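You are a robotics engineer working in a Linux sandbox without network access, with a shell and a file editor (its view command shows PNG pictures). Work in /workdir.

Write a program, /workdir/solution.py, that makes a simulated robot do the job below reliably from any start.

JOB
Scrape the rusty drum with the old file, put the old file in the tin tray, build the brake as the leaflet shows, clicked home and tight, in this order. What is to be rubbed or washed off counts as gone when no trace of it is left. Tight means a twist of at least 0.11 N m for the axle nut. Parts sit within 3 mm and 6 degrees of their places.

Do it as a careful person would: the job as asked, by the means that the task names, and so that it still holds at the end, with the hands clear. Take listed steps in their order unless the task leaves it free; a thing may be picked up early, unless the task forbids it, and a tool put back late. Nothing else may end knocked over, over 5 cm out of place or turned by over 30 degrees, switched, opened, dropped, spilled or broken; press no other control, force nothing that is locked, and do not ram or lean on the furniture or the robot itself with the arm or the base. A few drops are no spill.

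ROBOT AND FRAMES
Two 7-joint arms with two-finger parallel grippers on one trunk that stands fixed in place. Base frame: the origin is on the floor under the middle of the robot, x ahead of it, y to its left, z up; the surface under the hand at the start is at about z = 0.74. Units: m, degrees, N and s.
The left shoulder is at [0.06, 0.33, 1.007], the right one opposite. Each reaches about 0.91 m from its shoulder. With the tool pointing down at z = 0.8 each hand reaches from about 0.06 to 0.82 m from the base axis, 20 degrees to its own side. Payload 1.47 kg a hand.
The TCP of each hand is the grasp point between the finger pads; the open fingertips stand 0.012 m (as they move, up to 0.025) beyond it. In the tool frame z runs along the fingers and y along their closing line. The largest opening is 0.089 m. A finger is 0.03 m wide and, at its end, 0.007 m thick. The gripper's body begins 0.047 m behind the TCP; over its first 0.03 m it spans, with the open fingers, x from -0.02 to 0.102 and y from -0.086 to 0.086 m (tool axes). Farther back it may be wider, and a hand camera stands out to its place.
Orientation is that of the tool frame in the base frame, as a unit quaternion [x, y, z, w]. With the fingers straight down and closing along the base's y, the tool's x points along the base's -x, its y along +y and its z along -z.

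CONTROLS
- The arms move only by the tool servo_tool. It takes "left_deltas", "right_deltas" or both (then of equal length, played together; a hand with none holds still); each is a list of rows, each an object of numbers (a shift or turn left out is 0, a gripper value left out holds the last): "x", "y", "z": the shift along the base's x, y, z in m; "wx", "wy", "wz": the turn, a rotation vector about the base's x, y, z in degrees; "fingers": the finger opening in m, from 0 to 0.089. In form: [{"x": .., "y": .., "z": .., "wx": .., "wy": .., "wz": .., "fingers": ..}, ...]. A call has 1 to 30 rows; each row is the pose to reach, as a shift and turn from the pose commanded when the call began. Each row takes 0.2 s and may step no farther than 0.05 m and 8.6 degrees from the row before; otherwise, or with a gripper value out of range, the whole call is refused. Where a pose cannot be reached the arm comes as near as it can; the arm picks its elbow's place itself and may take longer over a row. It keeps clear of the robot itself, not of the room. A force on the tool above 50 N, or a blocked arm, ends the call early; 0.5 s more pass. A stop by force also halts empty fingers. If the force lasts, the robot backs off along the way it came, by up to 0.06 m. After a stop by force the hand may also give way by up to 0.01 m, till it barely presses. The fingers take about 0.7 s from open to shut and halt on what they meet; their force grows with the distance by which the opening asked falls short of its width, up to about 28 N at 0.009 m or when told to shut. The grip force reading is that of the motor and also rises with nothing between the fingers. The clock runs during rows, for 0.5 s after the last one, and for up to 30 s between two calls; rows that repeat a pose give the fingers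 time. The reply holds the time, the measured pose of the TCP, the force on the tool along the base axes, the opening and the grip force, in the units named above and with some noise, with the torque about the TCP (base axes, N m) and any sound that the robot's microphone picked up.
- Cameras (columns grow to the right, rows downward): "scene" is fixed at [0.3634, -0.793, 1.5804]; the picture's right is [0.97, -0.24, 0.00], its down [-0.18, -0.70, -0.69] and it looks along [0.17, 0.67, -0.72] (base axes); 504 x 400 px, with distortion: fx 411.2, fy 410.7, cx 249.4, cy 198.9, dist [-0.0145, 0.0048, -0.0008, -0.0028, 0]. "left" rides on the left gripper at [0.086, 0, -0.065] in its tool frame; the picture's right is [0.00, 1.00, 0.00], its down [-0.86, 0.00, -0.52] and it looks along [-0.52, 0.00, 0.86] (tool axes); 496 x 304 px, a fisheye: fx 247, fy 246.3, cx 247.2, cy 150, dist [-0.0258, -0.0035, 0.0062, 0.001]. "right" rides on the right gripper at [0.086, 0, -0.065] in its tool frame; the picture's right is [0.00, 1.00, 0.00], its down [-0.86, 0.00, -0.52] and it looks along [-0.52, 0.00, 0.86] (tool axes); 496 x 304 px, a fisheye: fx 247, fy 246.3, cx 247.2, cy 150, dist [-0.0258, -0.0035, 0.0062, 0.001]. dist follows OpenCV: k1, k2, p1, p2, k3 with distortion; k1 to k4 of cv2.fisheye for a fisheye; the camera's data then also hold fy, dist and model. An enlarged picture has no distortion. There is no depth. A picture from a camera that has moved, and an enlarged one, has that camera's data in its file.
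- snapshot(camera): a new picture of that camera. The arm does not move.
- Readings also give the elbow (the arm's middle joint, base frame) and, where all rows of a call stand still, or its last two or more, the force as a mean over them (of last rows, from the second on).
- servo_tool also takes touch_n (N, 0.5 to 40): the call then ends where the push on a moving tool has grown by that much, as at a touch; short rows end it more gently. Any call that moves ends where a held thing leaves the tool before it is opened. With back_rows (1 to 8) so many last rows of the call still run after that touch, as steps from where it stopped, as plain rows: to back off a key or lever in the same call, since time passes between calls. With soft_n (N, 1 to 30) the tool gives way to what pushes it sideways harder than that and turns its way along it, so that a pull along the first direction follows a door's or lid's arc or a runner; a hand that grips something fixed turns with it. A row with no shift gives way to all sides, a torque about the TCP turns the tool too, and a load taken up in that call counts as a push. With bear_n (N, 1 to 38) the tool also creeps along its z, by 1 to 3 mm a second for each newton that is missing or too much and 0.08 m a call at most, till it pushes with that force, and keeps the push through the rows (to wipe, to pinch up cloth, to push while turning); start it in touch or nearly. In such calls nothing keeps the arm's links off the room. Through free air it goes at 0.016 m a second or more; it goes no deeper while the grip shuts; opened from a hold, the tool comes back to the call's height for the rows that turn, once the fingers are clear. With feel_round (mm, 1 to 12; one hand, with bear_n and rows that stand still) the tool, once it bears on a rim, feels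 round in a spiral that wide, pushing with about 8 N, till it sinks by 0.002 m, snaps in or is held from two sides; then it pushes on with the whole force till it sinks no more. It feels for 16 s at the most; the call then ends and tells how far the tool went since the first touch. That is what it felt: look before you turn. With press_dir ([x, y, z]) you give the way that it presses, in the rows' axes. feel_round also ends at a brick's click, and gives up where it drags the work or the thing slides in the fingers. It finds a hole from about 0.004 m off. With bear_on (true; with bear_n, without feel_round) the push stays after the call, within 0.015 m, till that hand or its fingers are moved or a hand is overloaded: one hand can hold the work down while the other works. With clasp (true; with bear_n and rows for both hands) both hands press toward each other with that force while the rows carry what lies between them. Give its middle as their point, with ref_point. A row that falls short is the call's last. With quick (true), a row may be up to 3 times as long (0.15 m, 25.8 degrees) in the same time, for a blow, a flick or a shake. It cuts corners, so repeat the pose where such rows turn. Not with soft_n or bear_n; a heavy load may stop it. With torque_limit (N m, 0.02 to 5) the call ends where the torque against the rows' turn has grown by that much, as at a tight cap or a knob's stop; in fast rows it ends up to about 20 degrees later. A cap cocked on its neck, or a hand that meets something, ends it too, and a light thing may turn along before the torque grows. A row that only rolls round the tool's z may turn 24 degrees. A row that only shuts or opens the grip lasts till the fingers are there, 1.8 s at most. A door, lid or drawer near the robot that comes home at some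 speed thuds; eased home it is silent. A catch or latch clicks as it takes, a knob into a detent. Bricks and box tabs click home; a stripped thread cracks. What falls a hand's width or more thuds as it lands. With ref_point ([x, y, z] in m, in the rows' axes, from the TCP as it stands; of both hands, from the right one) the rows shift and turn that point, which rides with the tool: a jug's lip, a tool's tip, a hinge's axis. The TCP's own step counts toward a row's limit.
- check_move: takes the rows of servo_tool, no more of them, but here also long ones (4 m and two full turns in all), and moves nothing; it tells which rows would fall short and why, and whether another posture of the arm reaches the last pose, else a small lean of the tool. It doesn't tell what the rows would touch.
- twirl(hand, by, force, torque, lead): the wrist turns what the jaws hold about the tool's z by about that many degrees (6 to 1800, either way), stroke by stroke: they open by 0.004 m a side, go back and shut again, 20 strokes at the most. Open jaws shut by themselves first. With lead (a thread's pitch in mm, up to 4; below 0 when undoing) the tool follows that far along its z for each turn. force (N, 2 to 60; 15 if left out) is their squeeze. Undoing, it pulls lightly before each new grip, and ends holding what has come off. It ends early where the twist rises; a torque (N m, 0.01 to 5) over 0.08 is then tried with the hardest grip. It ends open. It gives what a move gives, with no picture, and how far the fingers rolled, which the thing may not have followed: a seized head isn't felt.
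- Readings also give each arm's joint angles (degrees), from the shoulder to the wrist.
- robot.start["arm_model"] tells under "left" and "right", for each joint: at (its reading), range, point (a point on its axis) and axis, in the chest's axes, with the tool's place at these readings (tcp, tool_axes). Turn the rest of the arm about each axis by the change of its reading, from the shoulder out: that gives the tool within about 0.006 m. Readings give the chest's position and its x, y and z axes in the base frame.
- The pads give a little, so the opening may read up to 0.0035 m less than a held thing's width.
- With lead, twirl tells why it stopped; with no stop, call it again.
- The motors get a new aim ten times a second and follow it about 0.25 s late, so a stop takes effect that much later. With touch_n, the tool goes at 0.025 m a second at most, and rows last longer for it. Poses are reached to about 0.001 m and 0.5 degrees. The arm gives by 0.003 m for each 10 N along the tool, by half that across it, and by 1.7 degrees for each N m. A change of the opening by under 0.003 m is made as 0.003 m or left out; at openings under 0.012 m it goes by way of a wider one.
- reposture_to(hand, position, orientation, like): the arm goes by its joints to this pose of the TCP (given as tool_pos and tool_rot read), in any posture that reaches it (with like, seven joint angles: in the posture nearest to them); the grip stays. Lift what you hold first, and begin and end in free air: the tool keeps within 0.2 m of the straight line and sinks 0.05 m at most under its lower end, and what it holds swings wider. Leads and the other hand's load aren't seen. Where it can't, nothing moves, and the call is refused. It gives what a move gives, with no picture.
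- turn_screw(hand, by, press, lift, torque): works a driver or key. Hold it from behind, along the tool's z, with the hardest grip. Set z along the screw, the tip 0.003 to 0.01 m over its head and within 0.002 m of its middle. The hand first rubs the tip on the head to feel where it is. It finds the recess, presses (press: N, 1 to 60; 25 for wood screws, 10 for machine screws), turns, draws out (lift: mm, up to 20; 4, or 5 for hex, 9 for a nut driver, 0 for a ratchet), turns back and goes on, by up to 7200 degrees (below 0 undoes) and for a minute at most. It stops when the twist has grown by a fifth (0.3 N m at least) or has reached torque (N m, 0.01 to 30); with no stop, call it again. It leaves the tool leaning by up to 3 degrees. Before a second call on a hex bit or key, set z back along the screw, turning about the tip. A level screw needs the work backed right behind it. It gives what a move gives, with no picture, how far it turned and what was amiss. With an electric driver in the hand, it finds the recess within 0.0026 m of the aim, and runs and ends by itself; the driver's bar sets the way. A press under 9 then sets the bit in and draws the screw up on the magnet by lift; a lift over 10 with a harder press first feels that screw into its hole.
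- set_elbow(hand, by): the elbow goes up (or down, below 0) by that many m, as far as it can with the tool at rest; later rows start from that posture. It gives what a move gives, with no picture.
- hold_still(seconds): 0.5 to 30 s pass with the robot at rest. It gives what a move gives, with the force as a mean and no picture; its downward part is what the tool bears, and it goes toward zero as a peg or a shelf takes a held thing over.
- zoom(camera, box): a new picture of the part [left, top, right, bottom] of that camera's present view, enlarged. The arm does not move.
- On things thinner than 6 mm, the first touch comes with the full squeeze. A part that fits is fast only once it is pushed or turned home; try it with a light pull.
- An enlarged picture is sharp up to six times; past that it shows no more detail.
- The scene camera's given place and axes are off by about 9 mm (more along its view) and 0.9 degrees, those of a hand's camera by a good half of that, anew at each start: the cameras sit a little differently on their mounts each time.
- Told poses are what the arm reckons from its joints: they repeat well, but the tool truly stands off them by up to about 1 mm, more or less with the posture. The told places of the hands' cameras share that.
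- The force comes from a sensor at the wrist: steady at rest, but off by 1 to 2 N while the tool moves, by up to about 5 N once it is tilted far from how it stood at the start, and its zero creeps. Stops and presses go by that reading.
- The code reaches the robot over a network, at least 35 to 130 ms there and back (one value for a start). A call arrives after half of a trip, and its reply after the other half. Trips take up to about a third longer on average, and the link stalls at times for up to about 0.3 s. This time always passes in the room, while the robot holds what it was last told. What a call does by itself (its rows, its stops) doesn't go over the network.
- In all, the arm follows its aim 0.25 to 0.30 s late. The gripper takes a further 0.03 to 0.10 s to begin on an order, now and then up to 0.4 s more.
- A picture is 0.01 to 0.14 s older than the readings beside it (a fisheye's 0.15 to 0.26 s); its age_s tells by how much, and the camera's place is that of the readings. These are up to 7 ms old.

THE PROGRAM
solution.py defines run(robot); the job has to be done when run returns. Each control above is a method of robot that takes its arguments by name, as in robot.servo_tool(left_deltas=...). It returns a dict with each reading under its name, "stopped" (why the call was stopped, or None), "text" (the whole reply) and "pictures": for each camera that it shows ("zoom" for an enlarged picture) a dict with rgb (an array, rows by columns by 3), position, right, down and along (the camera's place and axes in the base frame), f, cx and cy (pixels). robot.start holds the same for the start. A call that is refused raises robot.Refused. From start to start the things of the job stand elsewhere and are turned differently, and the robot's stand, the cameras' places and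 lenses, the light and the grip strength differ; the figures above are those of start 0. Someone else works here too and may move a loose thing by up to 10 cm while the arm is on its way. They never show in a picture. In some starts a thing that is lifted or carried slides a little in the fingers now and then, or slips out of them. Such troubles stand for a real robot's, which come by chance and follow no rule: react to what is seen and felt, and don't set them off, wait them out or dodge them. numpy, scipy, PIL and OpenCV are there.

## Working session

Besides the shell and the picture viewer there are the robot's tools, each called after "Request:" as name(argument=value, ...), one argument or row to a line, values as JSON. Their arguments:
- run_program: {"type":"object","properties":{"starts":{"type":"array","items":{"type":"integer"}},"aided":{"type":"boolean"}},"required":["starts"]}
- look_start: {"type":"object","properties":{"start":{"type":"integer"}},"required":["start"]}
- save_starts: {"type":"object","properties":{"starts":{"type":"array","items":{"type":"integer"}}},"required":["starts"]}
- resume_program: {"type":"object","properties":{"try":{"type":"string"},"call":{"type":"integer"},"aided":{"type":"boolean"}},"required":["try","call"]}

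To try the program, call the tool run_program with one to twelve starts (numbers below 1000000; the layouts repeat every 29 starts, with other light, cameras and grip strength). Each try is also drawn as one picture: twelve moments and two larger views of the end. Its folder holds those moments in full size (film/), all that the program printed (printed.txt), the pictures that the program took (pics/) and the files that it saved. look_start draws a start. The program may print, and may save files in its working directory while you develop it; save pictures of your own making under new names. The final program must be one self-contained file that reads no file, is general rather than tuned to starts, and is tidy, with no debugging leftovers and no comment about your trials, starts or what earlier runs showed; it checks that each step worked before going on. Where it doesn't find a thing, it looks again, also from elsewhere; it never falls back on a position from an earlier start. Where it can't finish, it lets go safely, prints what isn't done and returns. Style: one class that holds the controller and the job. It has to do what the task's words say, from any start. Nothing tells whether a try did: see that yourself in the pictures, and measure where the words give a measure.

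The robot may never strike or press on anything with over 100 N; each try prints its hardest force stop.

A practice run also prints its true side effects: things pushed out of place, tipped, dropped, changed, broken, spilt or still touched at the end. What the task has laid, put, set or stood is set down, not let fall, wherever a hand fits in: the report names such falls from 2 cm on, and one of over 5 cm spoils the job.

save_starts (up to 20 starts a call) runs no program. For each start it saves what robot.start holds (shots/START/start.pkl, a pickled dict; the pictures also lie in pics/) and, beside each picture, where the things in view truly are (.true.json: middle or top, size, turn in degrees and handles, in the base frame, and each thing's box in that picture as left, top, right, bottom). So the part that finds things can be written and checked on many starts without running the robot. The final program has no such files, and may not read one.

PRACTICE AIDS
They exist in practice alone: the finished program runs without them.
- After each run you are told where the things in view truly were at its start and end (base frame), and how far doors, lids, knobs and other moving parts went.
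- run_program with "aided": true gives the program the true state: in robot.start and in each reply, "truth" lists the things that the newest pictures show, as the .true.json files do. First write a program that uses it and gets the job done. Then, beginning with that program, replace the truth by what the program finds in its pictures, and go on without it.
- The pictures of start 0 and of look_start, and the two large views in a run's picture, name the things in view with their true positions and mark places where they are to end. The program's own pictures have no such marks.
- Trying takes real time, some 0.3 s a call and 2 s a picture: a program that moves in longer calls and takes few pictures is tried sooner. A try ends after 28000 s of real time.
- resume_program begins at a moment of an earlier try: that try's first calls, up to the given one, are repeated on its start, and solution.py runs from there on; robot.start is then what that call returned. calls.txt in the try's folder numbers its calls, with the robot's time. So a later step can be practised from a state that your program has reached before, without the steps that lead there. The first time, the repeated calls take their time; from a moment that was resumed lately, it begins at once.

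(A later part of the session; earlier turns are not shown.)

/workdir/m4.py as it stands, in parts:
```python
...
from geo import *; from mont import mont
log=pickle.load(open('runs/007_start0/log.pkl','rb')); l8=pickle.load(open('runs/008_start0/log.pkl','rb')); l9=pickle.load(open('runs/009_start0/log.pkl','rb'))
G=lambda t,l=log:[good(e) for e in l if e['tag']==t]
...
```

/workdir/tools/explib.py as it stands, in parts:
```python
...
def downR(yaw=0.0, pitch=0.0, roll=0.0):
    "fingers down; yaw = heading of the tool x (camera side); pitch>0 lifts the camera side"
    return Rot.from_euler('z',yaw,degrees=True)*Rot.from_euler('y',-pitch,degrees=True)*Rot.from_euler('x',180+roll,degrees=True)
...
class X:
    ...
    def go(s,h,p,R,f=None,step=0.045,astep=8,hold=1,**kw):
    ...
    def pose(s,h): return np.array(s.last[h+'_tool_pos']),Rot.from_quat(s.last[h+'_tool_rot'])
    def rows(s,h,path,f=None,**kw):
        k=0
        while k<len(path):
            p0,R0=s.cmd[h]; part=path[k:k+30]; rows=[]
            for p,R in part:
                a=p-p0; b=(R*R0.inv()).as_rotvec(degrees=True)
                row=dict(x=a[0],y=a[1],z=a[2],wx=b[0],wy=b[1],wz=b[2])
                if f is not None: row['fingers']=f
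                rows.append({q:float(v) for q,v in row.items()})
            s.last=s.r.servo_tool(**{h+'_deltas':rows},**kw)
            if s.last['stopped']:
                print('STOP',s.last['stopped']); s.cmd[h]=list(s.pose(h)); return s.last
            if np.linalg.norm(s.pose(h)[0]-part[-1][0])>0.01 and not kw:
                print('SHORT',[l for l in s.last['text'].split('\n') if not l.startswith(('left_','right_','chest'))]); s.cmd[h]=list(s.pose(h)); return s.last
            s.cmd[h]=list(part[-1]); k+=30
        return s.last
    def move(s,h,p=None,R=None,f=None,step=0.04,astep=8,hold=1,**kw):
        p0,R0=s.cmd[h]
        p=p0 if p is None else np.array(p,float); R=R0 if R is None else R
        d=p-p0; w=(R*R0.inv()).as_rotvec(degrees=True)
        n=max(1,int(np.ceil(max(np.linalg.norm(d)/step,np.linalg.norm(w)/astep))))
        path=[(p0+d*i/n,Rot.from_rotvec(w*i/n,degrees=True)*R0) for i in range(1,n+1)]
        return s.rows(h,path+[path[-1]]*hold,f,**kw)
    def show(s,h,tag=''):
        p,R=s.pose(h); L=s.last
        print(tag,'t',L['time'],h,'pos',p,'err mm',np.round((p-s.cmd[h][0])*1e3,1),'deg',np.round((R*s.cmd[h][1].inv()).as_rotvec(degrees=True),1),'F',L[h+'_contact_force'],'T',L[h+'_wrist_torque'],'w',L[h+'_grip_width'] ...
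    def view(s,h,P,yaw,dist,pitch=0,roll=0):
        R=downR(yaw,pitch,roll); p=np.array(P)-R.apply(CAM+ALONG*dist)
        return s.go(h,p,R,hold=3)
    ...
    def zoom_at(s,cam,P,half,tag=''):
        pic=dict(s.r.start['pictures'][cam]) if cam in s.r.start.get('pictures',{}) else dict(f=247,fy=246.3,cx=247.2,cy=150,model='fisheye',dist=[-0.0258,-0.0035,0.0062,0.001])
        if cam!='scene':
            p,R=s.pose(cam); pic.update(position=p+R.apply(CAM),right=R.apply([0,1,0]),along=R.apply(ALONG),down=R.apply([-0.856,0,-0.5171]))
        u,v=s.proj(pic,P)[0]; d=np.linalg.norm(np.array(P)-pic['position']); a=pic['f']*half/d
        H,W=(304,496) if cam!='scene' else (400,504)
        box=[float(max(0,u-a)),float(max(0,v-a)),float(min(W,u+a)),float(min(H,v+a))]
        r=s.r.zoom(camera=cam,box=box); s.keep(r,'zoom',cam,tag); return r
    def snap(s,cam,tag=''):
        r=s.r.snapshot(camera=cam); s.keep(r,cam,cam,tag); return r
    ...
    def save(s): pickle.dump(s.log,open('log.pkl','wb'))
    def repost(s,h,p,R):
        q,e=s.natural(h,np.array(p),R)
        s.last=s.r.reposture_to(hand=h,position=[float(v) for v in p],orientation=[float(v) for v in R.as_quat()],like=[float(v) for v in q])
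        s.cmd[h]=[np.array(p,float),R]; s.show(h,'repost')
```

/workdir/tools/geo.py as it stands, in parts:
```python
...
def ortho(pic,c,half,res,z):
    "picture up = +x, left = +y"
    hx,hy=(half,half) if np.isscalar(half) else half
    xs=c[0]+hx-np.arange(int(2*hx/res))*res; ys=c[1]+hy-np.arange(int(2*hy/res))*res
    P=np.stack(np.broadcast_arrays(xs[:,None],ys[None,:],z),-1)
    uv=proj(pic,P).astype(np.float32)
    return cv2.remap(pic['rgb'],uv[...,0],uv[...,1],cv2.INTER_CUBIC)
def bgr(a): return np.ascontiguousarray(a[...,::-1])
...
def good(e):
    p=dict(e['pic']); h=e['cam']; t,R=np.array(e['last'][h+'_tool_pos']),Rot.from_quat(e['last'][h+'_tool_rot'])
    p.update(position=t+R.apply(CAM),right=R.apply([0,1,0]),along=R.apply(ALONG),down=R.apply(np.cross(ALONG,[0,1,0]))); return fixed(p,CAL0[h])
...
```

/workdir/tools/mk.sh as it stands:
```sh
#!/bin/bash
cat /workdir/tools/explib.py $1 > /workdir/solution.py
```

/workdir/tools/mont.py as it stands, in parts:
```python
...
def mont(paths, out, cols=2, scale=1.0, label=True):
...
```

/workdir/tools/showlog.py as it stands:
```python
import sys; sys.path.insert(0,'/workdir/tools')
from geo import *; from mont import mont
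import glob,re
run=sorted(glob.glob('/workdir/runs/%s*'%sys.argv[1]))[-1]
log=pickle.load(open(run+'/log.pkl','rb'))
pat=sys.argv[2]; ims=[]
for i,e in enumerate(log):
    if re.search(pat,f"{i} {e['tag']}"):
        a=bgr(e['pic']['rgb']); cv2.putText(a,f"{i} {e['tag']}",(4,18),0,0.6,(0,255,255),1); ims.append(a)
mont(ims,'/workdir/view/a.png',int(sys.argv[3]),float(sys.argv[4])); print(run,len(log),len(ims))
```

View /workdir/view/a.png

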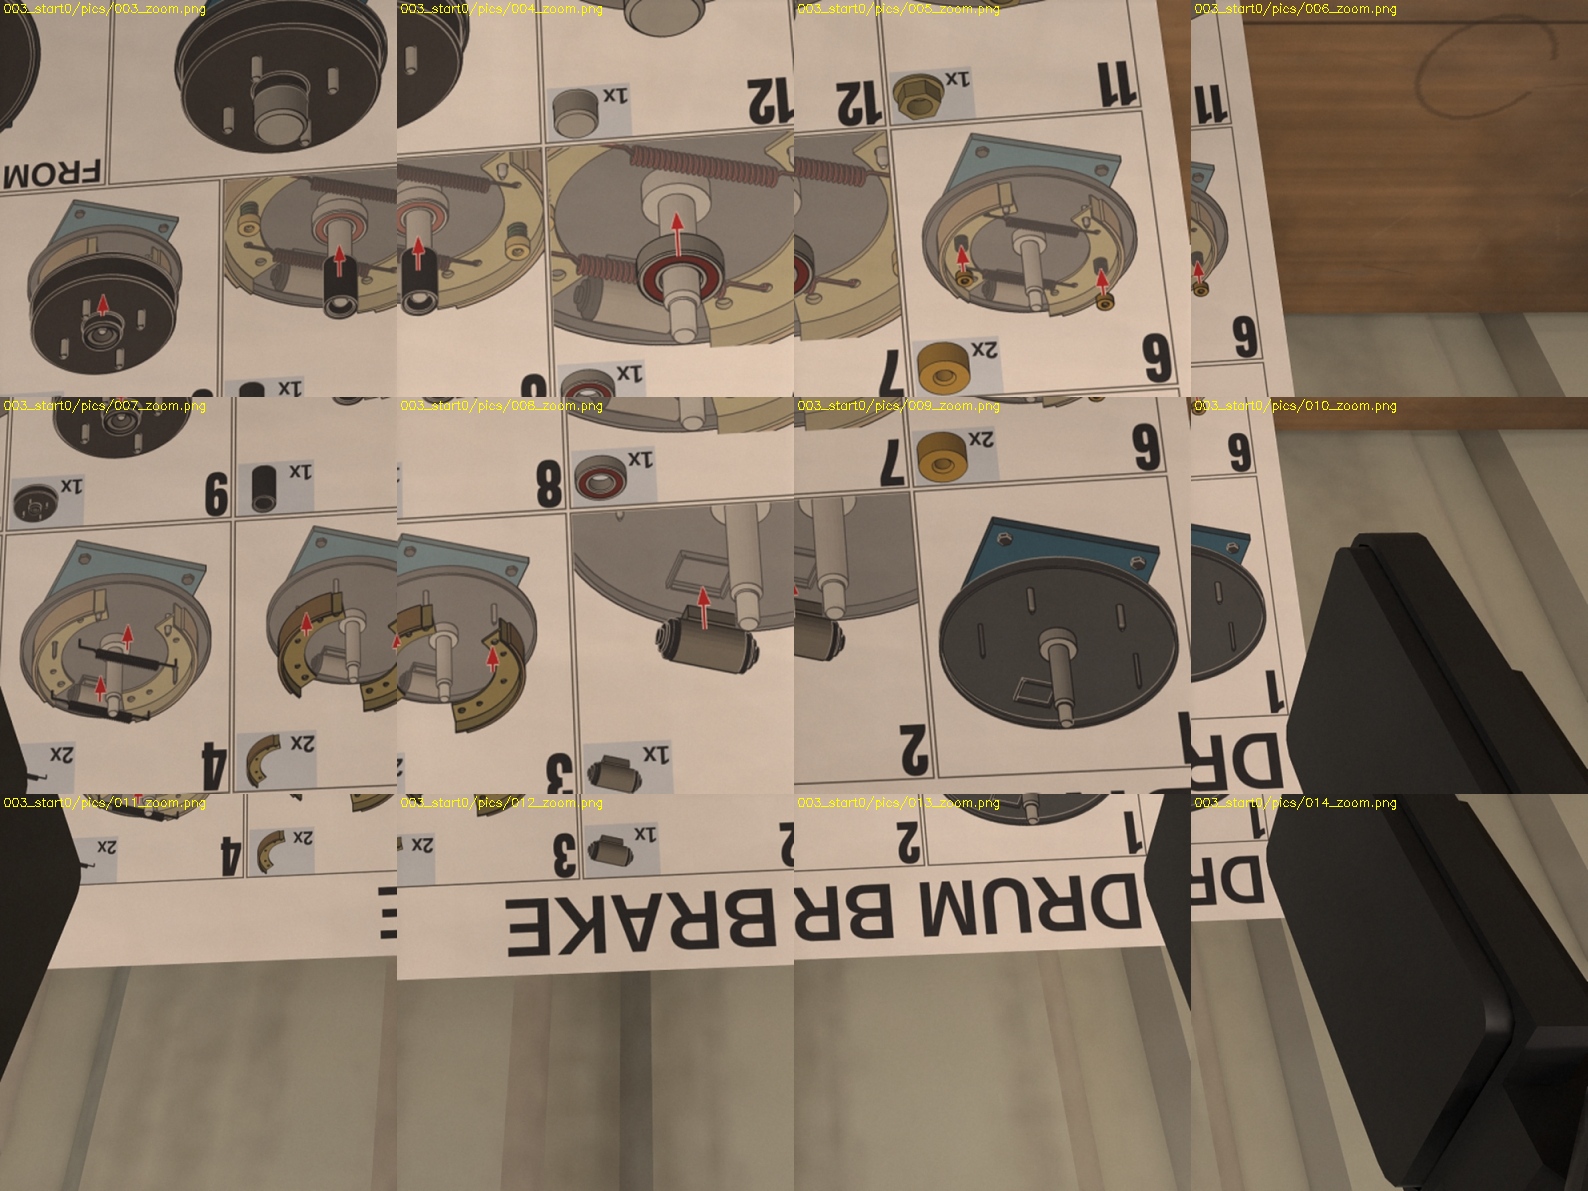

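```bash
cd /workdir; cat >> tools/explib.py <<'EOF'
    def things(s,name=None,rep=None):
        return [t for t in (rep or s.last).get('truth',[]) if name is None or t['name']==name]
    def tr(s,rep,*names):
        for t in rep.get('truth',[]):
            if t['name'] in names: print('    TRUTH',t['name'],t.get('centre'),'yaw',t.get('yaw'),'tilt',t.get('tilt'),t.get('foot_top_z'))
    def grip(s,h,f,n=1):
        s.rows(h,[tuple(s.cmd[h])]*n,f)
    def extra(s):
        print('   TXT',[l for l in s.last['text'].split('\n') if not l.startswith(('left_','right_','chest','time'))])
EOF
cat > e2.py <<'EOF'
def run(robot):
    x=X(robot); h='right'
    x.repost('left',[0.35,0.35,1.05],downR(-90))
    x.repost('right',[0.40,-0.25,1.05],downR(60))
    D=np.array([0.646,-0.298,0.773])
    x.view(h,D,60,0.22,pitch=31); x.zoom_at(h,D,0.1,'before')
    d=np.array([np.cos(np.radians(93)),np.sin(np.radians(93)),0]); C=np.array([0.381,0.027,0.752])
    g=C-d*0.055
    R=downR(93,55); p=g+[0,0,0.0145]-d*0.005
    x.go(h,p+[0,0,0.08],R,f=0.045); x.move(h,p,R,touch_n=8); x.show(h,'down')
    x.grip(h,0.0); x.show(h,'shut'); x.zoom_at('scene',g,0.15,'grasp'); x.snap(h,'grasp')
    p,R=x.pose(h); tip=R.inv().apply(C+d*0.125-p); print('tip',tip)
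    x.move(h,x.cmd[h][0]+[0,0,0.25]); x.show(h,'lift'); x.tr(x.snap('scene'),'old file')
    R=downR(93,-35)
    def at(P): return np.array(P)-R.apply(tip)
    x.go(h,at(D+[0.0,0.06,0.10]),R); x.show(h,'above'); x.tr(x.snap('scene'),'old file')
    x.move(h,at(D+[0.0,0.06,0.012]),R)
    x.view('left',D,-90,0.40,pitch=70)
    for F,P0,dv in[(2,[0,0.062,0],[0.03,0,0]),(5,[-0.062,0,0],[0,0.03,0]),(10,[0.062,0,0],[0,0.03,0]),(10,[0,-0.062,0],[0.03,0,0])]:
        P0=D+P0; dv=np.array(dv)
        x.move(h,at(P0+[0,0,0.06]),R); x.move(h,at(P0+[0,0,0.01]),R)
        x.move(h,at(P0+[0,0,-0.01]),R,touch_n=2); x.show(h,'touch'); p=x.cmd[h][0]; print('tip at',p+R.apply(tip))
        x.rows(h,[(p,R)]*4,bear_n=F); x.show(h,'bear'); x.extra(); x.cmd[h][0]=p=x.pose(h)[0]
        x.rows(h,[(p+dv*k,R) for k in[.33,.66,1,.66,.33,0,-.33,-.66,-1,-.66,-.33,0]*2],bear_n=F); x.show(h,'rub'); x.extra()
        x.cmd[h]=list(x.pose(h)); x.tr(x.zoom_at('scene',D,0.12,'rub%d'%F),'old file','rusty drum')
        x.move(h,x.cmd[h][0]+[0,0,0.06],R); x.zoom_at('left',D,0.1,'rub%d'%F)
    x.move(h,x.cmd[h][0]+[0,0,0.05],R)
    x.view(h,D,93,0.3,pitch=31); x.zoom_at(h,D,0.1,'after')
    x.save()
EOF
tools/mk.sh e2.py
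```

```text
(no output)
```

Request:
run_program(
  starts=[0],
  aided=true,
)

```text
start 0: the program ran to its end; ended at 79 s after 50 calls; force stops 0; side effects: db file is still touched; picture: runs/010_start0/film.png
truly, at the start (base frame, m): old file middle [0.381, 0.027, 0.752], turned 93.0 degrees; rusty drum middle [0.646, -0.298, 0.776], turned -160.0 degrees; tray top [0.452, -0.317, 0.744], turned -91.0 degrees; new brake shoe middle [0.519, 0.121, 0.755], turned 91.0 degrees; hold-down spring middle [0.382, 0.384, 0.747], turned 152.0 degrees; wheel bearing middle [0.719, 0.141, 0.746], turned -75.0 degrees; new brake shoe middle [0.864, 0.411, 0.755], turned -9.0 degrees; wheel bearing middle [0.748, 0.273, 0.758], turned 2.0 degrees; bearing spacer middle [0.554, 0.305, 0.772], turned 59.0 degrees; wheel cylinder middle [0.383, 0.226, 0.751], turned -105.0 degrees; return spring middle [0.625, 0.371, 0.757], turned 177.0 degrees; spring retainer middle [0.818, 0.184, 0.744], turned 71.0 degrees; return spring middle [0.607, 0.473, 0.751], turned 124.0 degrees; axle nut middle [0.701, 0.071, 0.746], turned 26.0 degrees; grease cap middle [0.541, 0.197, 0.764], turned 92.0 degrees; tin tray middle [0.452, -0.317, 0.75], turned -91.0 degrees
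truly, at the end (base frame, m): old file middle [0.647, -0.299, 0.918], turned 94.0 degrees; rusty drum middle [0.646, -0.298, 0.776], turned -160.0 degrees; tray top [0.452, -0.317, 0.744], turned -91.0 degrees; new brake shoe middle [0.519, 0.121, 0.755], turned 91.0 degrees; hold-down spring middle [0.382, 0.384, 0.747], turned 152.0 degrees; wheel bearing middle [0.719, 0.141, 0.746], turned -75.0 degrees; new brake shoe middle [0.864, 0.411, 0.755], turned -9.0 degrees; hold-down spring middle [0.814, 0.239, 0.747], turned 120.0 degrees; wheel bearing middle [0.748, 0.273, 0.758], turned 2.0 degrees; bearing spacer middle [0.554, 0.305, 0.772], turned 59.0 degrees; wheel cylinder middle [0.383, 0.226, 0.751], turned -105.0 degrees; return spring middle [0.625, 0.371, 0.757], turned 177.0 degrees; spring retainer middle [0.818, 0.184, 0.744], turned 71.0 degrees; return spring middle [0.607, 0.473, 0.751], turned 124.0 degrees; axle nut middle [0.701, 0.071, 0.746], turned 26.0 degrees; grease cap middle [0.541, 0.197, 0.764], turned 92.0 degrees
] F [-0.2, 0.5, 3.1] T [-0.15, 0.08, -0.02] w 0.024 27.6 q [14.7, 17.6, 4.3, 101.1, -36.3, 75.5, -60.2] {}
   TXT ["right joints allow a turn about the tool's z of: [240.0, -120.0]"]
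    TRUTH old file [0.585, -0.316, 0.894] yaw -87.0 tilt 104 [0.77, 1.018]
    TRUTH rusty drum [0.646, -0.298, 0.776] yaw -160.0 tilt 0 [0.74, 0.813]
STOP stopped in row 2 (right hand): the force on the tool changed by as much as was asked; the commanded pose now lies on the row's line, as far along as the tool got
touch t 54.5 right pos [ 0.707  -0.2819  0.9508] err mm [0. 0. 0.] deg [0. 0. 0.] F [0.1, 0.2, 0.2] T [0.02, 0.02, -0.01] w 0.024 27.9 q [14.7, 44.0, 2.6, 61.0, -35.7, 85.5, -70.0] {}
tip at [ 0.708  -0.298   0.7662]
bear t 55.9 right pos [ 0.7075 -0.2837  0.951 ] err mm [ 0.5 -1.8  0.2] deg [ 0.2 -0.1  0. ] F [-0.3, 3.0, 8.2] T [-0.07, 0.19, -0.08] w 0.024 27.6 q [14.5, 44.0, 2.6, 60.9, -35.7, 85.4, -70.2] {}
   TXT ["right joints allow a turn about the tool's z of: [270.0, -110.0]"]
rub t 61.3 right pos [ 0.7079 -0.2874  0.9487] err mm [ 0.4 -3.7 -2.3] deg [-0.5 -0.7  0.1] F [0.0, 1.1, 8.9] T [-0.26, 0.02, 0.01] w 0.0235 28.1 q [14.6, 43.6, 2.1, 62.2, -36.1, 84.3, -69.7] {}
   TXT ["right joints allow a turn about the tool's z of: [270.0, -110.0]"]
    TRUTH old file [0.71, -0.314, 0.894] yaw -85.0 tilt 104 [0.77, 1.018]
    TRUTH rusty drum [0.646, -0.298, 0.776] yaw -160.0 tilt 0 [0.74, 0.813]
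STOP stopped in row 1 (right hand): the force on the tool changed by as much as was asked; the commanded pose now lies on the row's line, as far along as the tool got
touch t 67.0 right pos [ 0.644  -0.3453  0.95  ] err mm [0. 0. 0.] deg [0. 0. 0.] F [0.0, -1.6, -0.4] T [-0.27, -0.01, -0.02] w 0.0235 27.9 q [9.7, 26.4, 1.9, 89.1, -36.8, 74.7, -68.3] {}
tip at [ 0.645  -0.3614  0.7654]
bear t 68.3 right pos [ 0.6444 -0.3535  0.9357] err mm [  0.4  -8.2 -14.3] deg [ 0.8 -0.1 -0.2] F [0.1, -0.1, -0.6] T [0.09, 0.0, 0.0] w 0.0235 27.8 q [8.6, 26.2, 1.6, 91.6, -36.9, 71.2, -67.7] {}
   TXT ["right joints allow a turn about the tool's z of: [300.0, -110.0]"]
rub t 73.7 right pos [ 0.6449 -0.3742  0.9145] err mm [  0.5 -20.7 -21.2] deg [-0.7  0.5 -0.6] F [-3.9, 0.6, 11.3] T [-0.72, 0.63, -0.26] w 0.024 27.9 q [7.6, 27.9, 0.5, 92.8, -38.6, 69.1, -67.1] {}
   TXT ["right joints allow a turn about the tool's z of: [300.0, -110.0]"]
    TRUTH old file [0.644, -0.404, 0.861] yaw -94.0 tilt 106 [0.737, 0.985]
    TRUTH rusty drum [0.646, -0.298, 0.776] yaw -160.0 tilt 0 [0.74, 0.813]
```

```bash
cd /workdir; cut -c1-230 runs/010_start0/printed.txt | head -40; python3 tools/showlog.py 010 '.' 4 0.75
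```

```text
repost t 2.5 left pos [0.3503 0.3499 1.0495] err mm [ 0.3 -0.1 -0.5] deg [-0.1  0.1  0.3] F [0.0, 0.0, 0.0] T [-0.01, 0.0, 0.0] w 0.0888 0.1 q [-2.9, -37.2, -0.9, 136.0, -0.4, 81.2, -93.3] {}
repost t 5.2 right pos [ 0.3999 -0.2498  1.0502] err mm [-0.1  0.2  0.2] deg [ 0.   0.2 -0.1] F [0.4, -0.1, -0.1] T [0.01, 0.05, 0.0] w 0.0888 0.0 q [13.9, -25.3, -0.5, 127.6, -0.1, 77.8, -46.4] {}
down t 14.5 right pos [ 0.384  -0.0327  0.7668] err mm [-0.1  0.2  0.3] deg [-0.2  0.3 -0. ] F [0.5, -0.4, 0.1] T [0.03, 0.07, 0.06] w 0.0451 0.1 q [18.8, 19.7, 5.2, 141.6, 96.0, 48.7, -156.8] {}
shut t 15.6 right pos [ 0.3839 -0.0326  0.7671] err mm [-0.2  0.3  0.6] deg [ 0.3  0.1 -0. ] F [0.9, 0.7, 2.4] T [0.15, 0.07, 0.11] w 0.024 28.4 q [18.6, 19.8, 5.2, 141.6, 96.3, 49.2, -157.5] {}
tip [0.0927 0.0002 0.1604]
lift t 17.9 right pos [ 0.3841 -0.0335  1.0168] err mm [-0.  -0.6  0.3] deg [ 0.1  0.1 -0.1] F [0.2, 0.1, -1.6] T [0.03, 0.04, 0.03] w 0.024 28.2 q [16.7, -19.1, 4.5, 141.9, 67.7, 59.2, -110.6] {}
    TRUTH old file [0.381, 0.026, 1.002] yaw 93.0 tilt 0 [0.989, 1.014]
above t 21.2 right pos [ 0.6448 -0.2223  1.0572] err mm [-0.2 -0.4 -0.4] deg [-0.1 -0.1 -0.1] F [0.0, 0.0, -1.0] T [0.04, -0.01, 0.0] w 0.024 28.4 q [21.2, 34.0, 4.7, 60.0, -35.3, 99.2, -69.2] {}
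    TRUTH old file [0.645, -0.237, 0.998] yaw -94.0 tilt 90 [0.873, 1.123]
STOP stopped in row 1 (right hand): the force on the tool changed by as much as was asked; the commanded pose now lies on the row's line, as far along as the tool got
touch t 30.0 right pos [ 0.6452 -0.2199  0.9562] err mm [0. 0. 0.] deg [0. 0. 0.] F [0.0, -0.1, 0.4] T [-0.01, -0.04, 0.01] w 0.024 28.0 q [19.8, 34.3, 5.1, 75.2, -35.3, 86.0, -61.1] {}
tip at [ 0.6462 -0.236   0.7716]
bear t 31.4 right pos [ 0.6453 -0.2202  0.9563] err mm [ 0.1 -0.3  0.1] deg [ 0.3  0.2 -0.1] F [-0.1, 0.9, 3.1] T [0.12, -0.06, 0.02] w 0.024 27.6 q [19.6, 34.4, 5.1, 74.9, -35.0, 86.2, -61.6] {}
   TXT ["right joints allow a turn about the tool's z of: [280.0, -120.0]"]
rub t 36.8 right pos [ 0.6445 -0.2195  0.9563] err mm [-0.8  0.7  0. ] deg [0.1 0.4 0. ] F [-0.6, 0.2, 1.8] T [0.06, 0.09, -0.01] w 0.024 27.2 q [19.8, 34.7, 5.1, 74.5, -35.0, 86.7, -61.7] {}
   TXT ["right joints allow a turn about the tool's z of: [280.0, -120.0]"]
    TRUTH old file [0.645, -0.234, 0.897] yaw -161.0 tilt 90 [0.772, 1.022]
    TRUTH rusty drum [0.646, -0.298, 0.776] yaw -160.0 tilt 0 [0.74, 0.813]
STOP stopped in row 1 (right hand): the force on the tool changed by as much as was asked; the commanded pose now lies on the row's line, as far along as the tool got
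touch t 42.0 right pos [ 0.5833 -0.2828  0.9561] err mm [0. 0. 0.] deg [0. 0. 0.] F [-0.2, 0.0, 0.6] T [0.03, 0.04, -0.01] w 0.024 27.9 q [15.3, 17.5, 4.3, 100.4, -36.0, 76.5, -60.2] {}
tip at [ 0.5843 -0.2989  0.7715]
bear t 43.4 right pos [ 0.5833 -0.283   0.9561] err mm [ 0.  -0.2  0. ] deg [-0.1 -0.2 -0.1] F [-0.4, 0.7, 3.7] T [-0.01, 0.1, -0.02] w 0.024 27.7 q [15.3, 17.5, 4.3, 100.4, -35.9, 76.4, -60.3] {}
   TXT ["right joints allow a turn about the tool's z of: [240.0, -120.0]"]
rub t 48.8 right pos [ 0.584  -0.2878  0.9505] err mm [ 0.7 -4.8 -5.6] deg [-0.2 -0.1 -0.1] F [-0.2, 0.5, 3.1] T [-0.15, 0.08, -0.02] w 0.024 27.6 q [14.7, 17.6, 4.3, 101.1, -36.3, 75.5, -60.2] {}
   TXT ["right joints allow a turn about the tool's z of: [240.0, -120.0]"]
    TRUTH old file [0.585, -0.316, 0.894] yaw -87.0 tilt 104 [0.77, 1.018]
    TRUTH rusty drum [0.646, -0.298, 0.776] yaw -160.0 tilt 0 [0.74, 0.813]
STOP stopped in row 2 (right hand): the force on the tool changed by as much as was asked; the commanded pose now lies on the row's line, as far along as the tool got
touch t 54.5 right pos [ 0.707  -0.2819  0.9508] err mm [0. 0. 0.] deg [0. 0. 0.] F [0.1, 0.2, 0.2] T [0.02, 0.02, -0.01] w 0.024 27.9 q [14.7, 44.0, 2.6, 61.0, -35.7, 85.5, -70.0] {}
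tip at [ 0.708  -0.298   0.7662]
bear t 55.9 right pos [ 0.7075 -0.2837  0.951 ] err mm [ 0.5 -1.8  0.2] deg [ 0.2 -0.1  0. ] F [-0.3, 3.0, 8.2] T [-0.07, 0.19, -0.08] w 0.024 27.6 q [14.5, 44.0, 2.6, 60.9, -35.7, 85.4, -70.2] {}
   TXT ["right joints allow a turn about the tool's z of: [270.0, -110.0]"]
rub t 61.3 right pos [ 0.7079 -0.2874  0.9487] err mm [ 0.4 -3.7 -2.3] deg [-0.5 -0.7  0.1] F [0.0, 1.1, 8.9] T [-0.26, 0.02, 0.01] w 0.0235 28.1 q [14.6, 43.6, 2.1, 62.2, -36.1, 84.3, -69.7] {}
   TXT ["right joints allow a turn about the tool's z of: [270.0, -110.0]"]
    TRUTH old file [0.71, -0.314, 0.894] yaw -85.0 tilt 104 [0.77, 1.018]
    TRUTH rusty drum [0.646, -0.298, 0.776] yaw -160.0 tilt 0 [0.74, 0.813]
STOP stopped in row 1 (right hand): the force on the tool changed by as much as was asked; the commanded pose now lies on the row's line, as far along as the tool got
touch t 67.0 right pos [ 0.644  -0.3453  0.95  ] err mm [0. 0. 0.] deg [0. 0. 0.] F [0.0, -1.6, -0.4] T [-0.27, -0.01, -0.02] w 0.0235 27.9 q [9.7, 26.4, 1.9, 89.1, -36.8, 74.7, -68.3] {}
tip at [ 0.645  -0.3614  0.7654]
bear t 68.3 right pos [ 0.6444 -0.3535  0.9357] err mm [  0.4  -8.2 -14.3] deg [ 0.8 -0.1 -0.2] F [0.1, -0.1, -0.6] T [0.09, 0.0, 0.0] w 0.0235 27.8 q [8.6, 26.2, 1.6, 91.6, -36.9, 71.2, -67.7] {}
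/workdir/runs/010_start0 14 14
```

View /workdir/view/a.png

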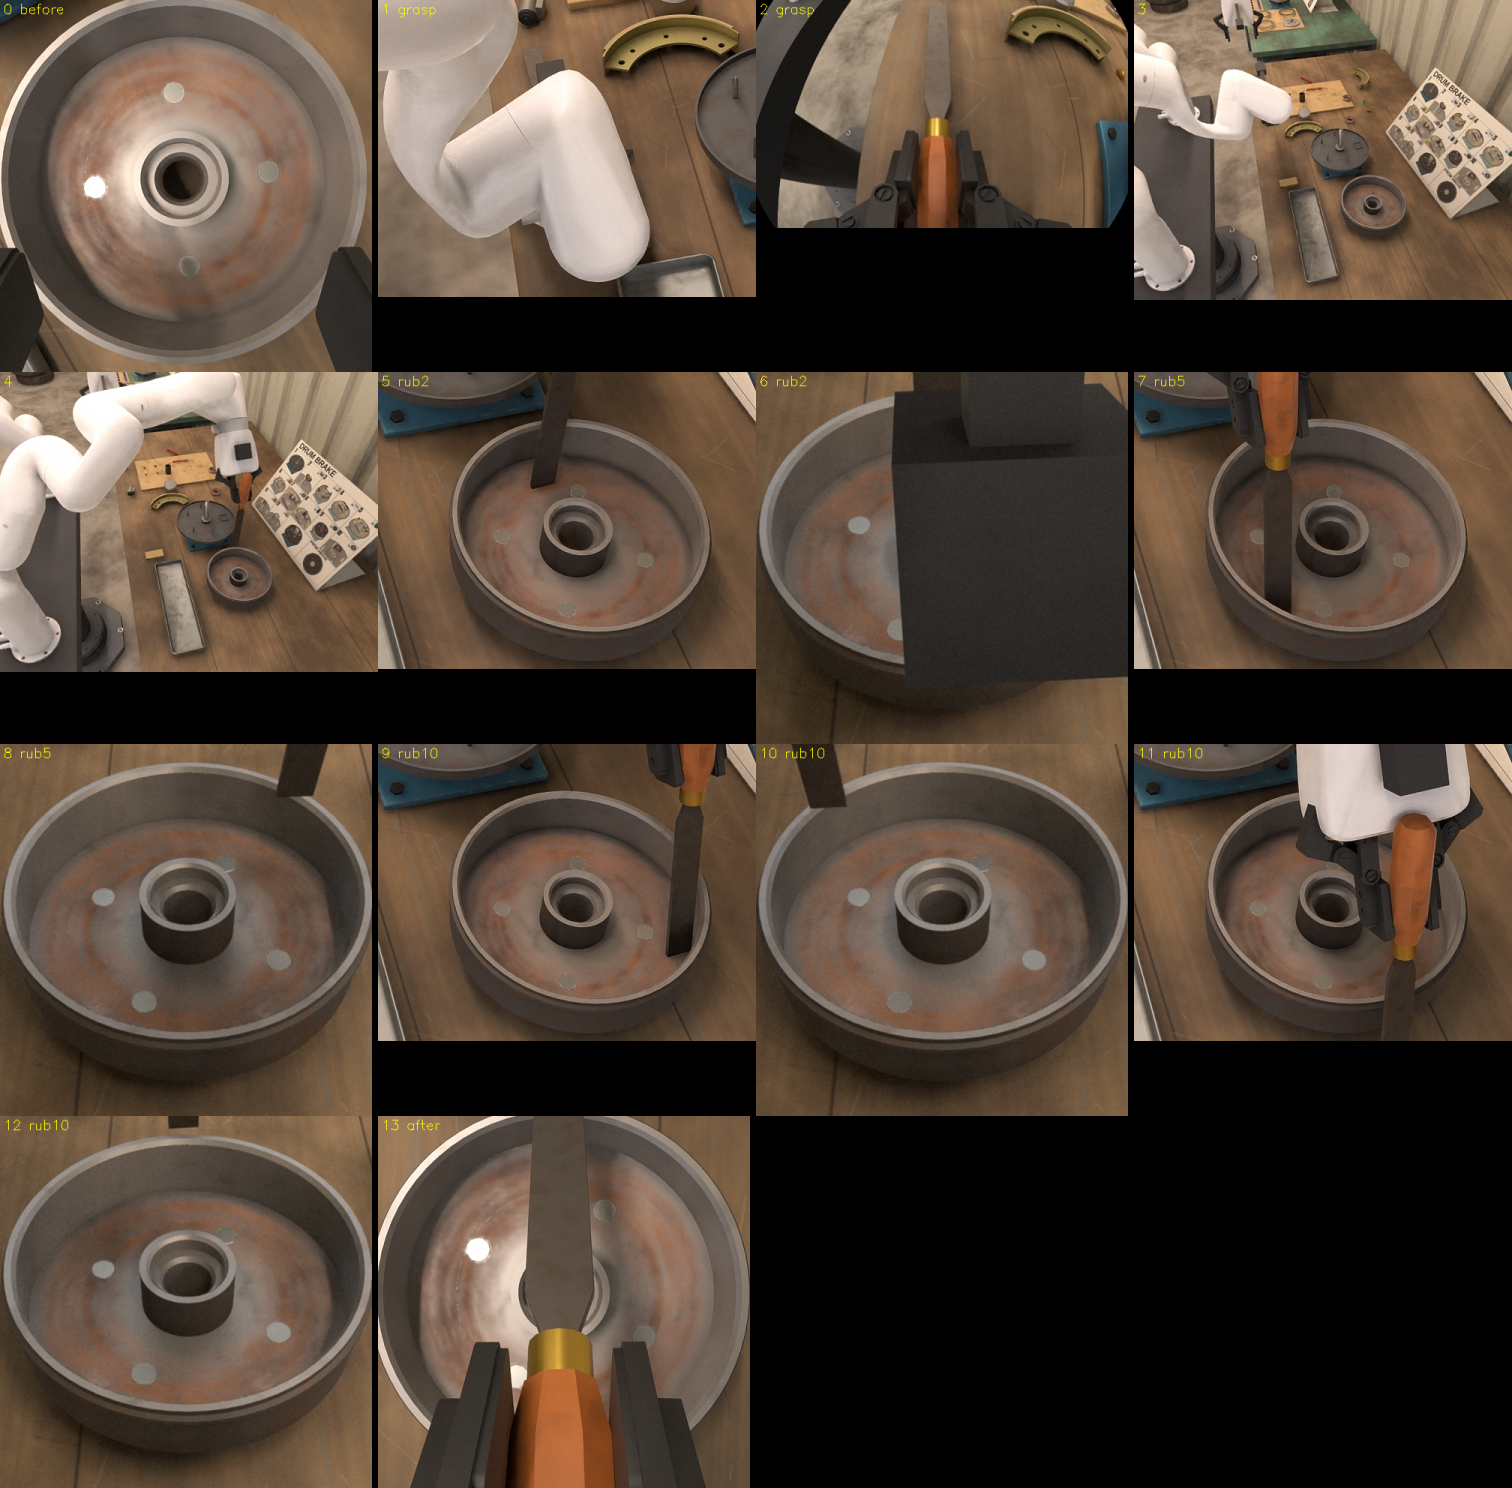

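```bash
cd /workdir; cat > m6.py <<'EOF'
import sys; sys.path.insert(0,'tools')
from geo import *; from mont import mont
log=pickle.load(open(sys.argv[1]+'/log.pkl','rb'))
D=np.array([0.646,-0.298,0.773]); ims=[]
for i in map(int,sys.argv[2:]):
    e=log[i]; p=good(e) if e['cam']!='scene' else e['pic']
    a=ortho(p,D,0.1,0.0005,0.7715).astype(np.float32); a=cv2.GaussianBlur(a,(0,0),1.5)
    r=np.log(a[...,0]+3)-np.log(a[...,2]+3)
    ims.append(cv2.applyColorMap(np.clip((r-0.0)*280,0,255).astype(np.uint8),cv2.COLORMAP_TURBO)); cv2.putText(ims[-1],str(i),(4,18),0,0.6,(255,255,255),2)
mont(ims,'view/a.png',4,1)
EOF
python3 m6.py runs/010_start0 0 13 6 8 10 12 5 9
```

```text
(no output)
```

View /workdir/view/a.png

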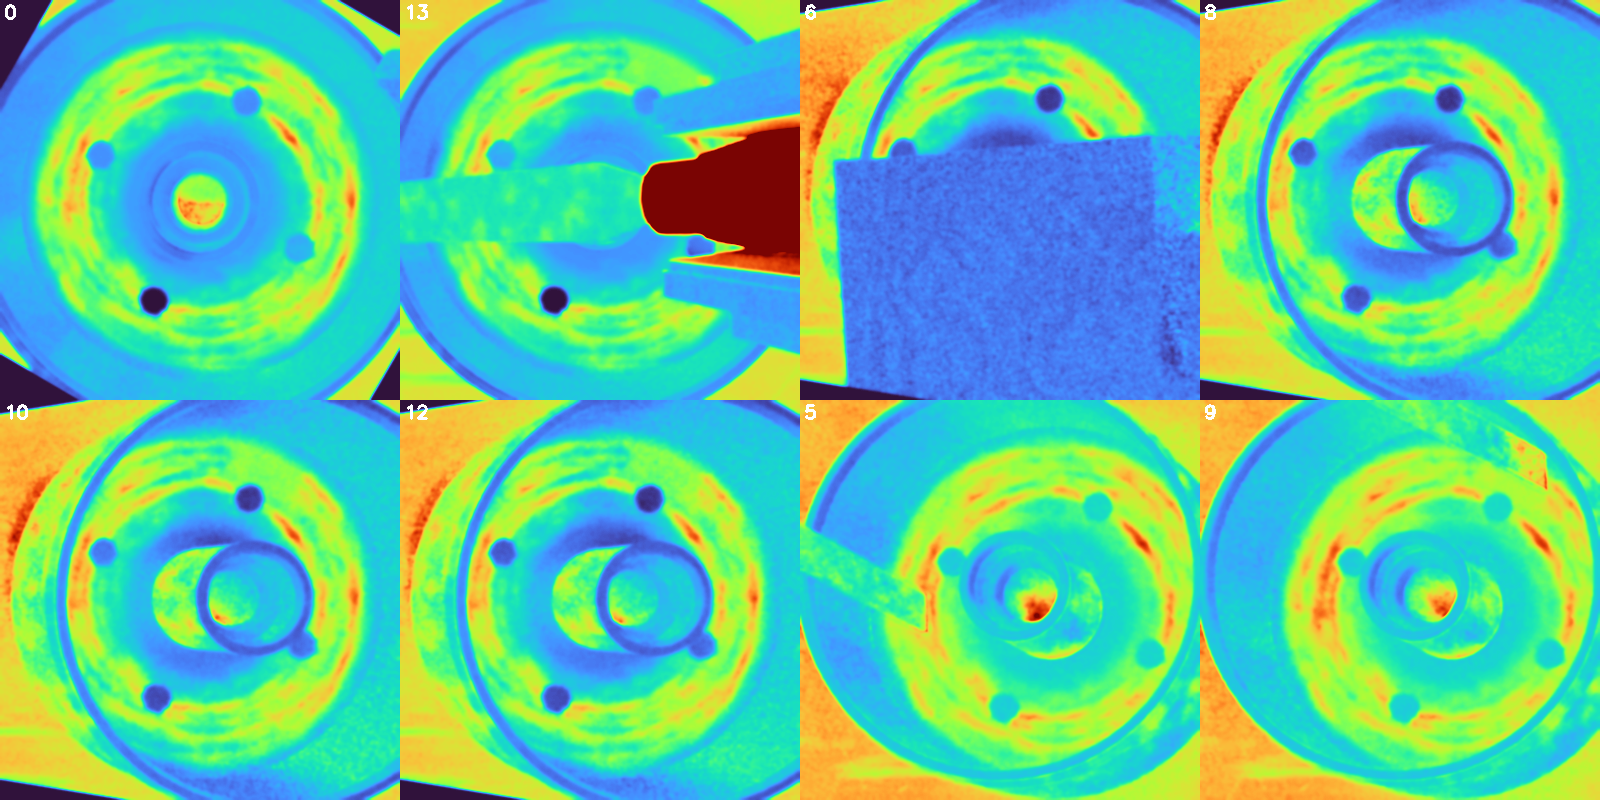

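```bash
cd /workdir; cat > m7.py <<'EOF'
import sys; sys.path.insert(0,'tools')
from geo import *; from mont import mont
log=pickle.load(open(sys.argv[1]+'/log.pkl','rb'))
D=np.array([0.646,-0.298,0.773]); ims=[]
def m(i):
    e=log[i]; p=good(e) if e['cam']!='scene' else e['pic']
    a=ortho(p,D,0.1,0.0004,0.7715).astype(np.float32); b=cv2.GaussianBlur(a,(0,0),2)
    return np.log(b[...,0]+3)-np.log(b[...,2]+3),a
for pr in sys.argv[2:]:
    i,j=map(int,pr.split('-')); (r0,a0),(r1,a1)=m(i),m(j)
    ims+= [bgr(np.clip(a0*1.5,0,255).astype(np.uint8)),bgr(np.clip(a1*1.5,0,255).astype(np.uint8)),np.clip(128+(r1-r0)*700,0,255).astype(np.uint8)[...,None].repeat(3,2)]
mont(ims,'view/a.png',3,1)
EOF
python3 m7.py runs/010_start0 0-13 8-12 5-11
```

```text
(no output)
```

View /workdir/view/a.png

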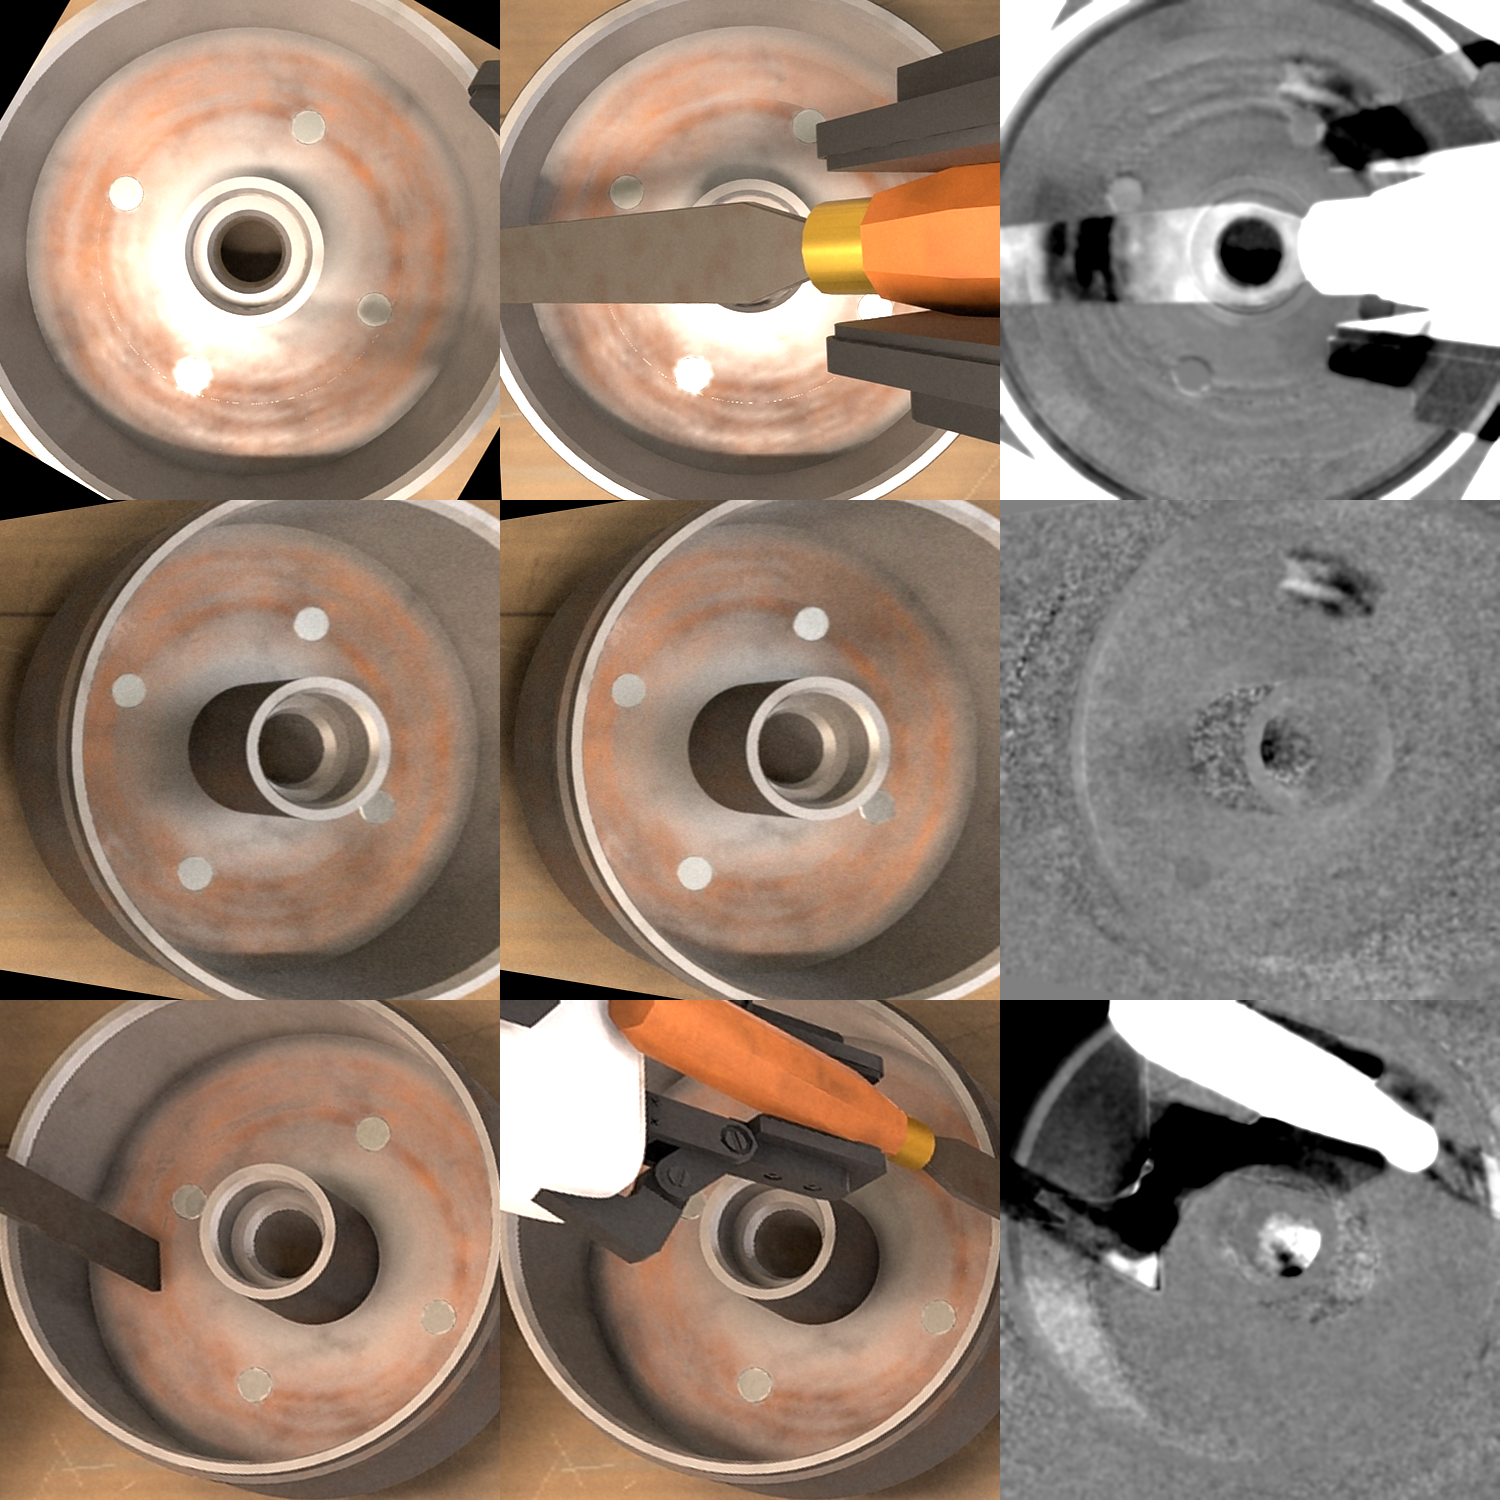

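```bash
cd /workdir; cat > e3.py <<'EOF'
def run(robot):
    x=X(robot); h='right'
    def still(tag):
        x.last=robot.hold_still(seconds=0.6); print(tag,'F',x.last[h+'_contact_force'],'T',x.last[h+'_wrist_torque'],'w',x.last[h+'_grip_width'],x.pose(h)[0])
    x.repost('left',[0.35,0.35,1.05],downR(-90))
    x.repost('right',[0.40,-0.25,1.05],downR(60))
    D=np.array([0.646,-0.298,0.7715]); R=downR(20)
    x.go(h,D+[0,0,0.12],R,f=0.066); x.move(h,D+[0,0,0.022],R,touch_n=8); still('open'); x.grip(h,0); still('shut'); x.snap(h,'hub')
    x.move(h,D+[0,0,0.07],R); still('lifted'); x.tr(x.snap('scene'),'rusty drum')
    x.move(h,D+[0,0,0.025],R); x.move(h,D+[0,0,0.021],R); still('down'); x.grip(h,0.066); x.move(h,D+[0,0,0.2],R)
    d=np.array([np.cos(np.radians(93)),np.sin(np.radians(93)),0]); C=np.array([0.381,0.027,0.752])
    g=C-d*0.055
    R=downR(93,55); p=g+[0,0,0.0145]-d*0.005
    x.go(h,p+[0,0,0.08],R,f=0.045); x.move(h,p,R,touch_n=8)
    x.grip(h,0.0)
    p,R=x.pose(h); tip=R.inv().apply(C+d*0.125-p); mid=R.inv().apply(C-p)
    x.move(h,x.cmd[h][0]+[0,0,0.25])
    R=downR(93,-70)
    def at(P): return np.array(P)-R.apply(tip)
    Q=np.array([0.36,-0.12,0.74])
    x.go(h,at(Q+[0,0,0.1]),R); x.move(h,at(Q+[0,0,0.005]),R); still('free')
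    for i in range(12):
        x.move(h,at(Q+[0,0,-0.004*i]),R,hold=3); print(i,'F',x.last[h+'_contact_force'],'T',x.last[h+'_wrist_torque'],x.last[h+'_grip_width'])
        if x.last[h+'_contact_force'][2]>9: break
    x.move(h,x.cmd[h][0]+[0,0,0.15],R,hold=3); r=x.snap('scene'); x.tr(r,'old file'); x.snap(h,'file')
    t=x.things('old file',r)[0]; a=np.radians(t['tilt']); p,R=x.pose(h)
    ax=np.array([0,-np.sqrt(max(0,1-np.sin(a)**2)),-abs(np.sin(a))]); tip=R.inv().apply(np.array(t['centre'])+ax*0.125-p); fa=R.inv().apply(ax); an=np.degrees(np.arctan2(fa[0],fa[2])); print('tip',tip,'angle',an)
    x.view('left',D,-80,0.45,pitch=70); x.zoom_at('left',D,0.1,'ref')
    for F,az,hd,lean in[(6,-25,65,15),(9,155,65,15),(13,65,155,15),(18,245,155,15)]:
        R=downR(hd,-an-lean); u=np.array([np.cos(np.radians(az)),np.sin(np.radians(az)),0]); P0=D+u*0.07; dv=np.array([-u[1],u[0],0])*0.018
        for rep,n in enumerate((2,4,8)):
            x.go(h,at(P0+[0,0,0.08]),R); x.move(h,at(P0+[0,0,0.008]),R)
            x.move(h,at(P0+[0,0,-0.01]),R,touch_n=2); p=x.cmd[h][0]; print('tip at',p+R.apply(tip))
            x.rows(h,[(p,R)]*6,bear_n=F,press_dir=[0,0,-1]); x.show(h,'bear'); x.cmd[h][0]=p=np.r_[p[:2],x.pose(h)[0][2]]
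            if rep==0:
                for k in (1,-1,0):
                    q=x.cmd[h][0]; x.rows(h,[(q+(np.r_[(p+dv*k)[:2],q[2]]-q)*j/4,R) for j in(1,2,3,4)],bear_n=F,press_dir=[0,0,-1]); x.show(h,'drag%d'%k); x.cmd[h][0][2]=x.pose(h)[0][2]
            else:
                for j in range(n//4):
                    p=x.cmd[h][0].copy(); x.rows(h,[(p+dv*k,R) for k in[.7,1,.7,0,-.7,-1,-.7,0]*2],bear_n=F,press_dir=[0,0,-1]); x.cmd[h][0][2]=x.pose(h)[0][2]
                x.show(h,'rub')
            x.cmd[h]=list(x.pose(h)); x.tr(x.snap('scene'),'old file','rusty drum')
            x.move(h,x.cmd[h][0]+[0,0,0.1],R); x.move(h,at(D+[-0.1,-0.1,0.12]),R); x.zoom_at('left',D,0.1,'rub%d_%d'%(F,n))
    x.save()
EOF
tools/mk.sh e3.py; sed -i "s/print('STOP',s.last\['stopped'\])/print('STOP',s.last['stopped'][:90])/" tools/explib.py; tools/mk.sh e3.py
```

```text
(no output)
```

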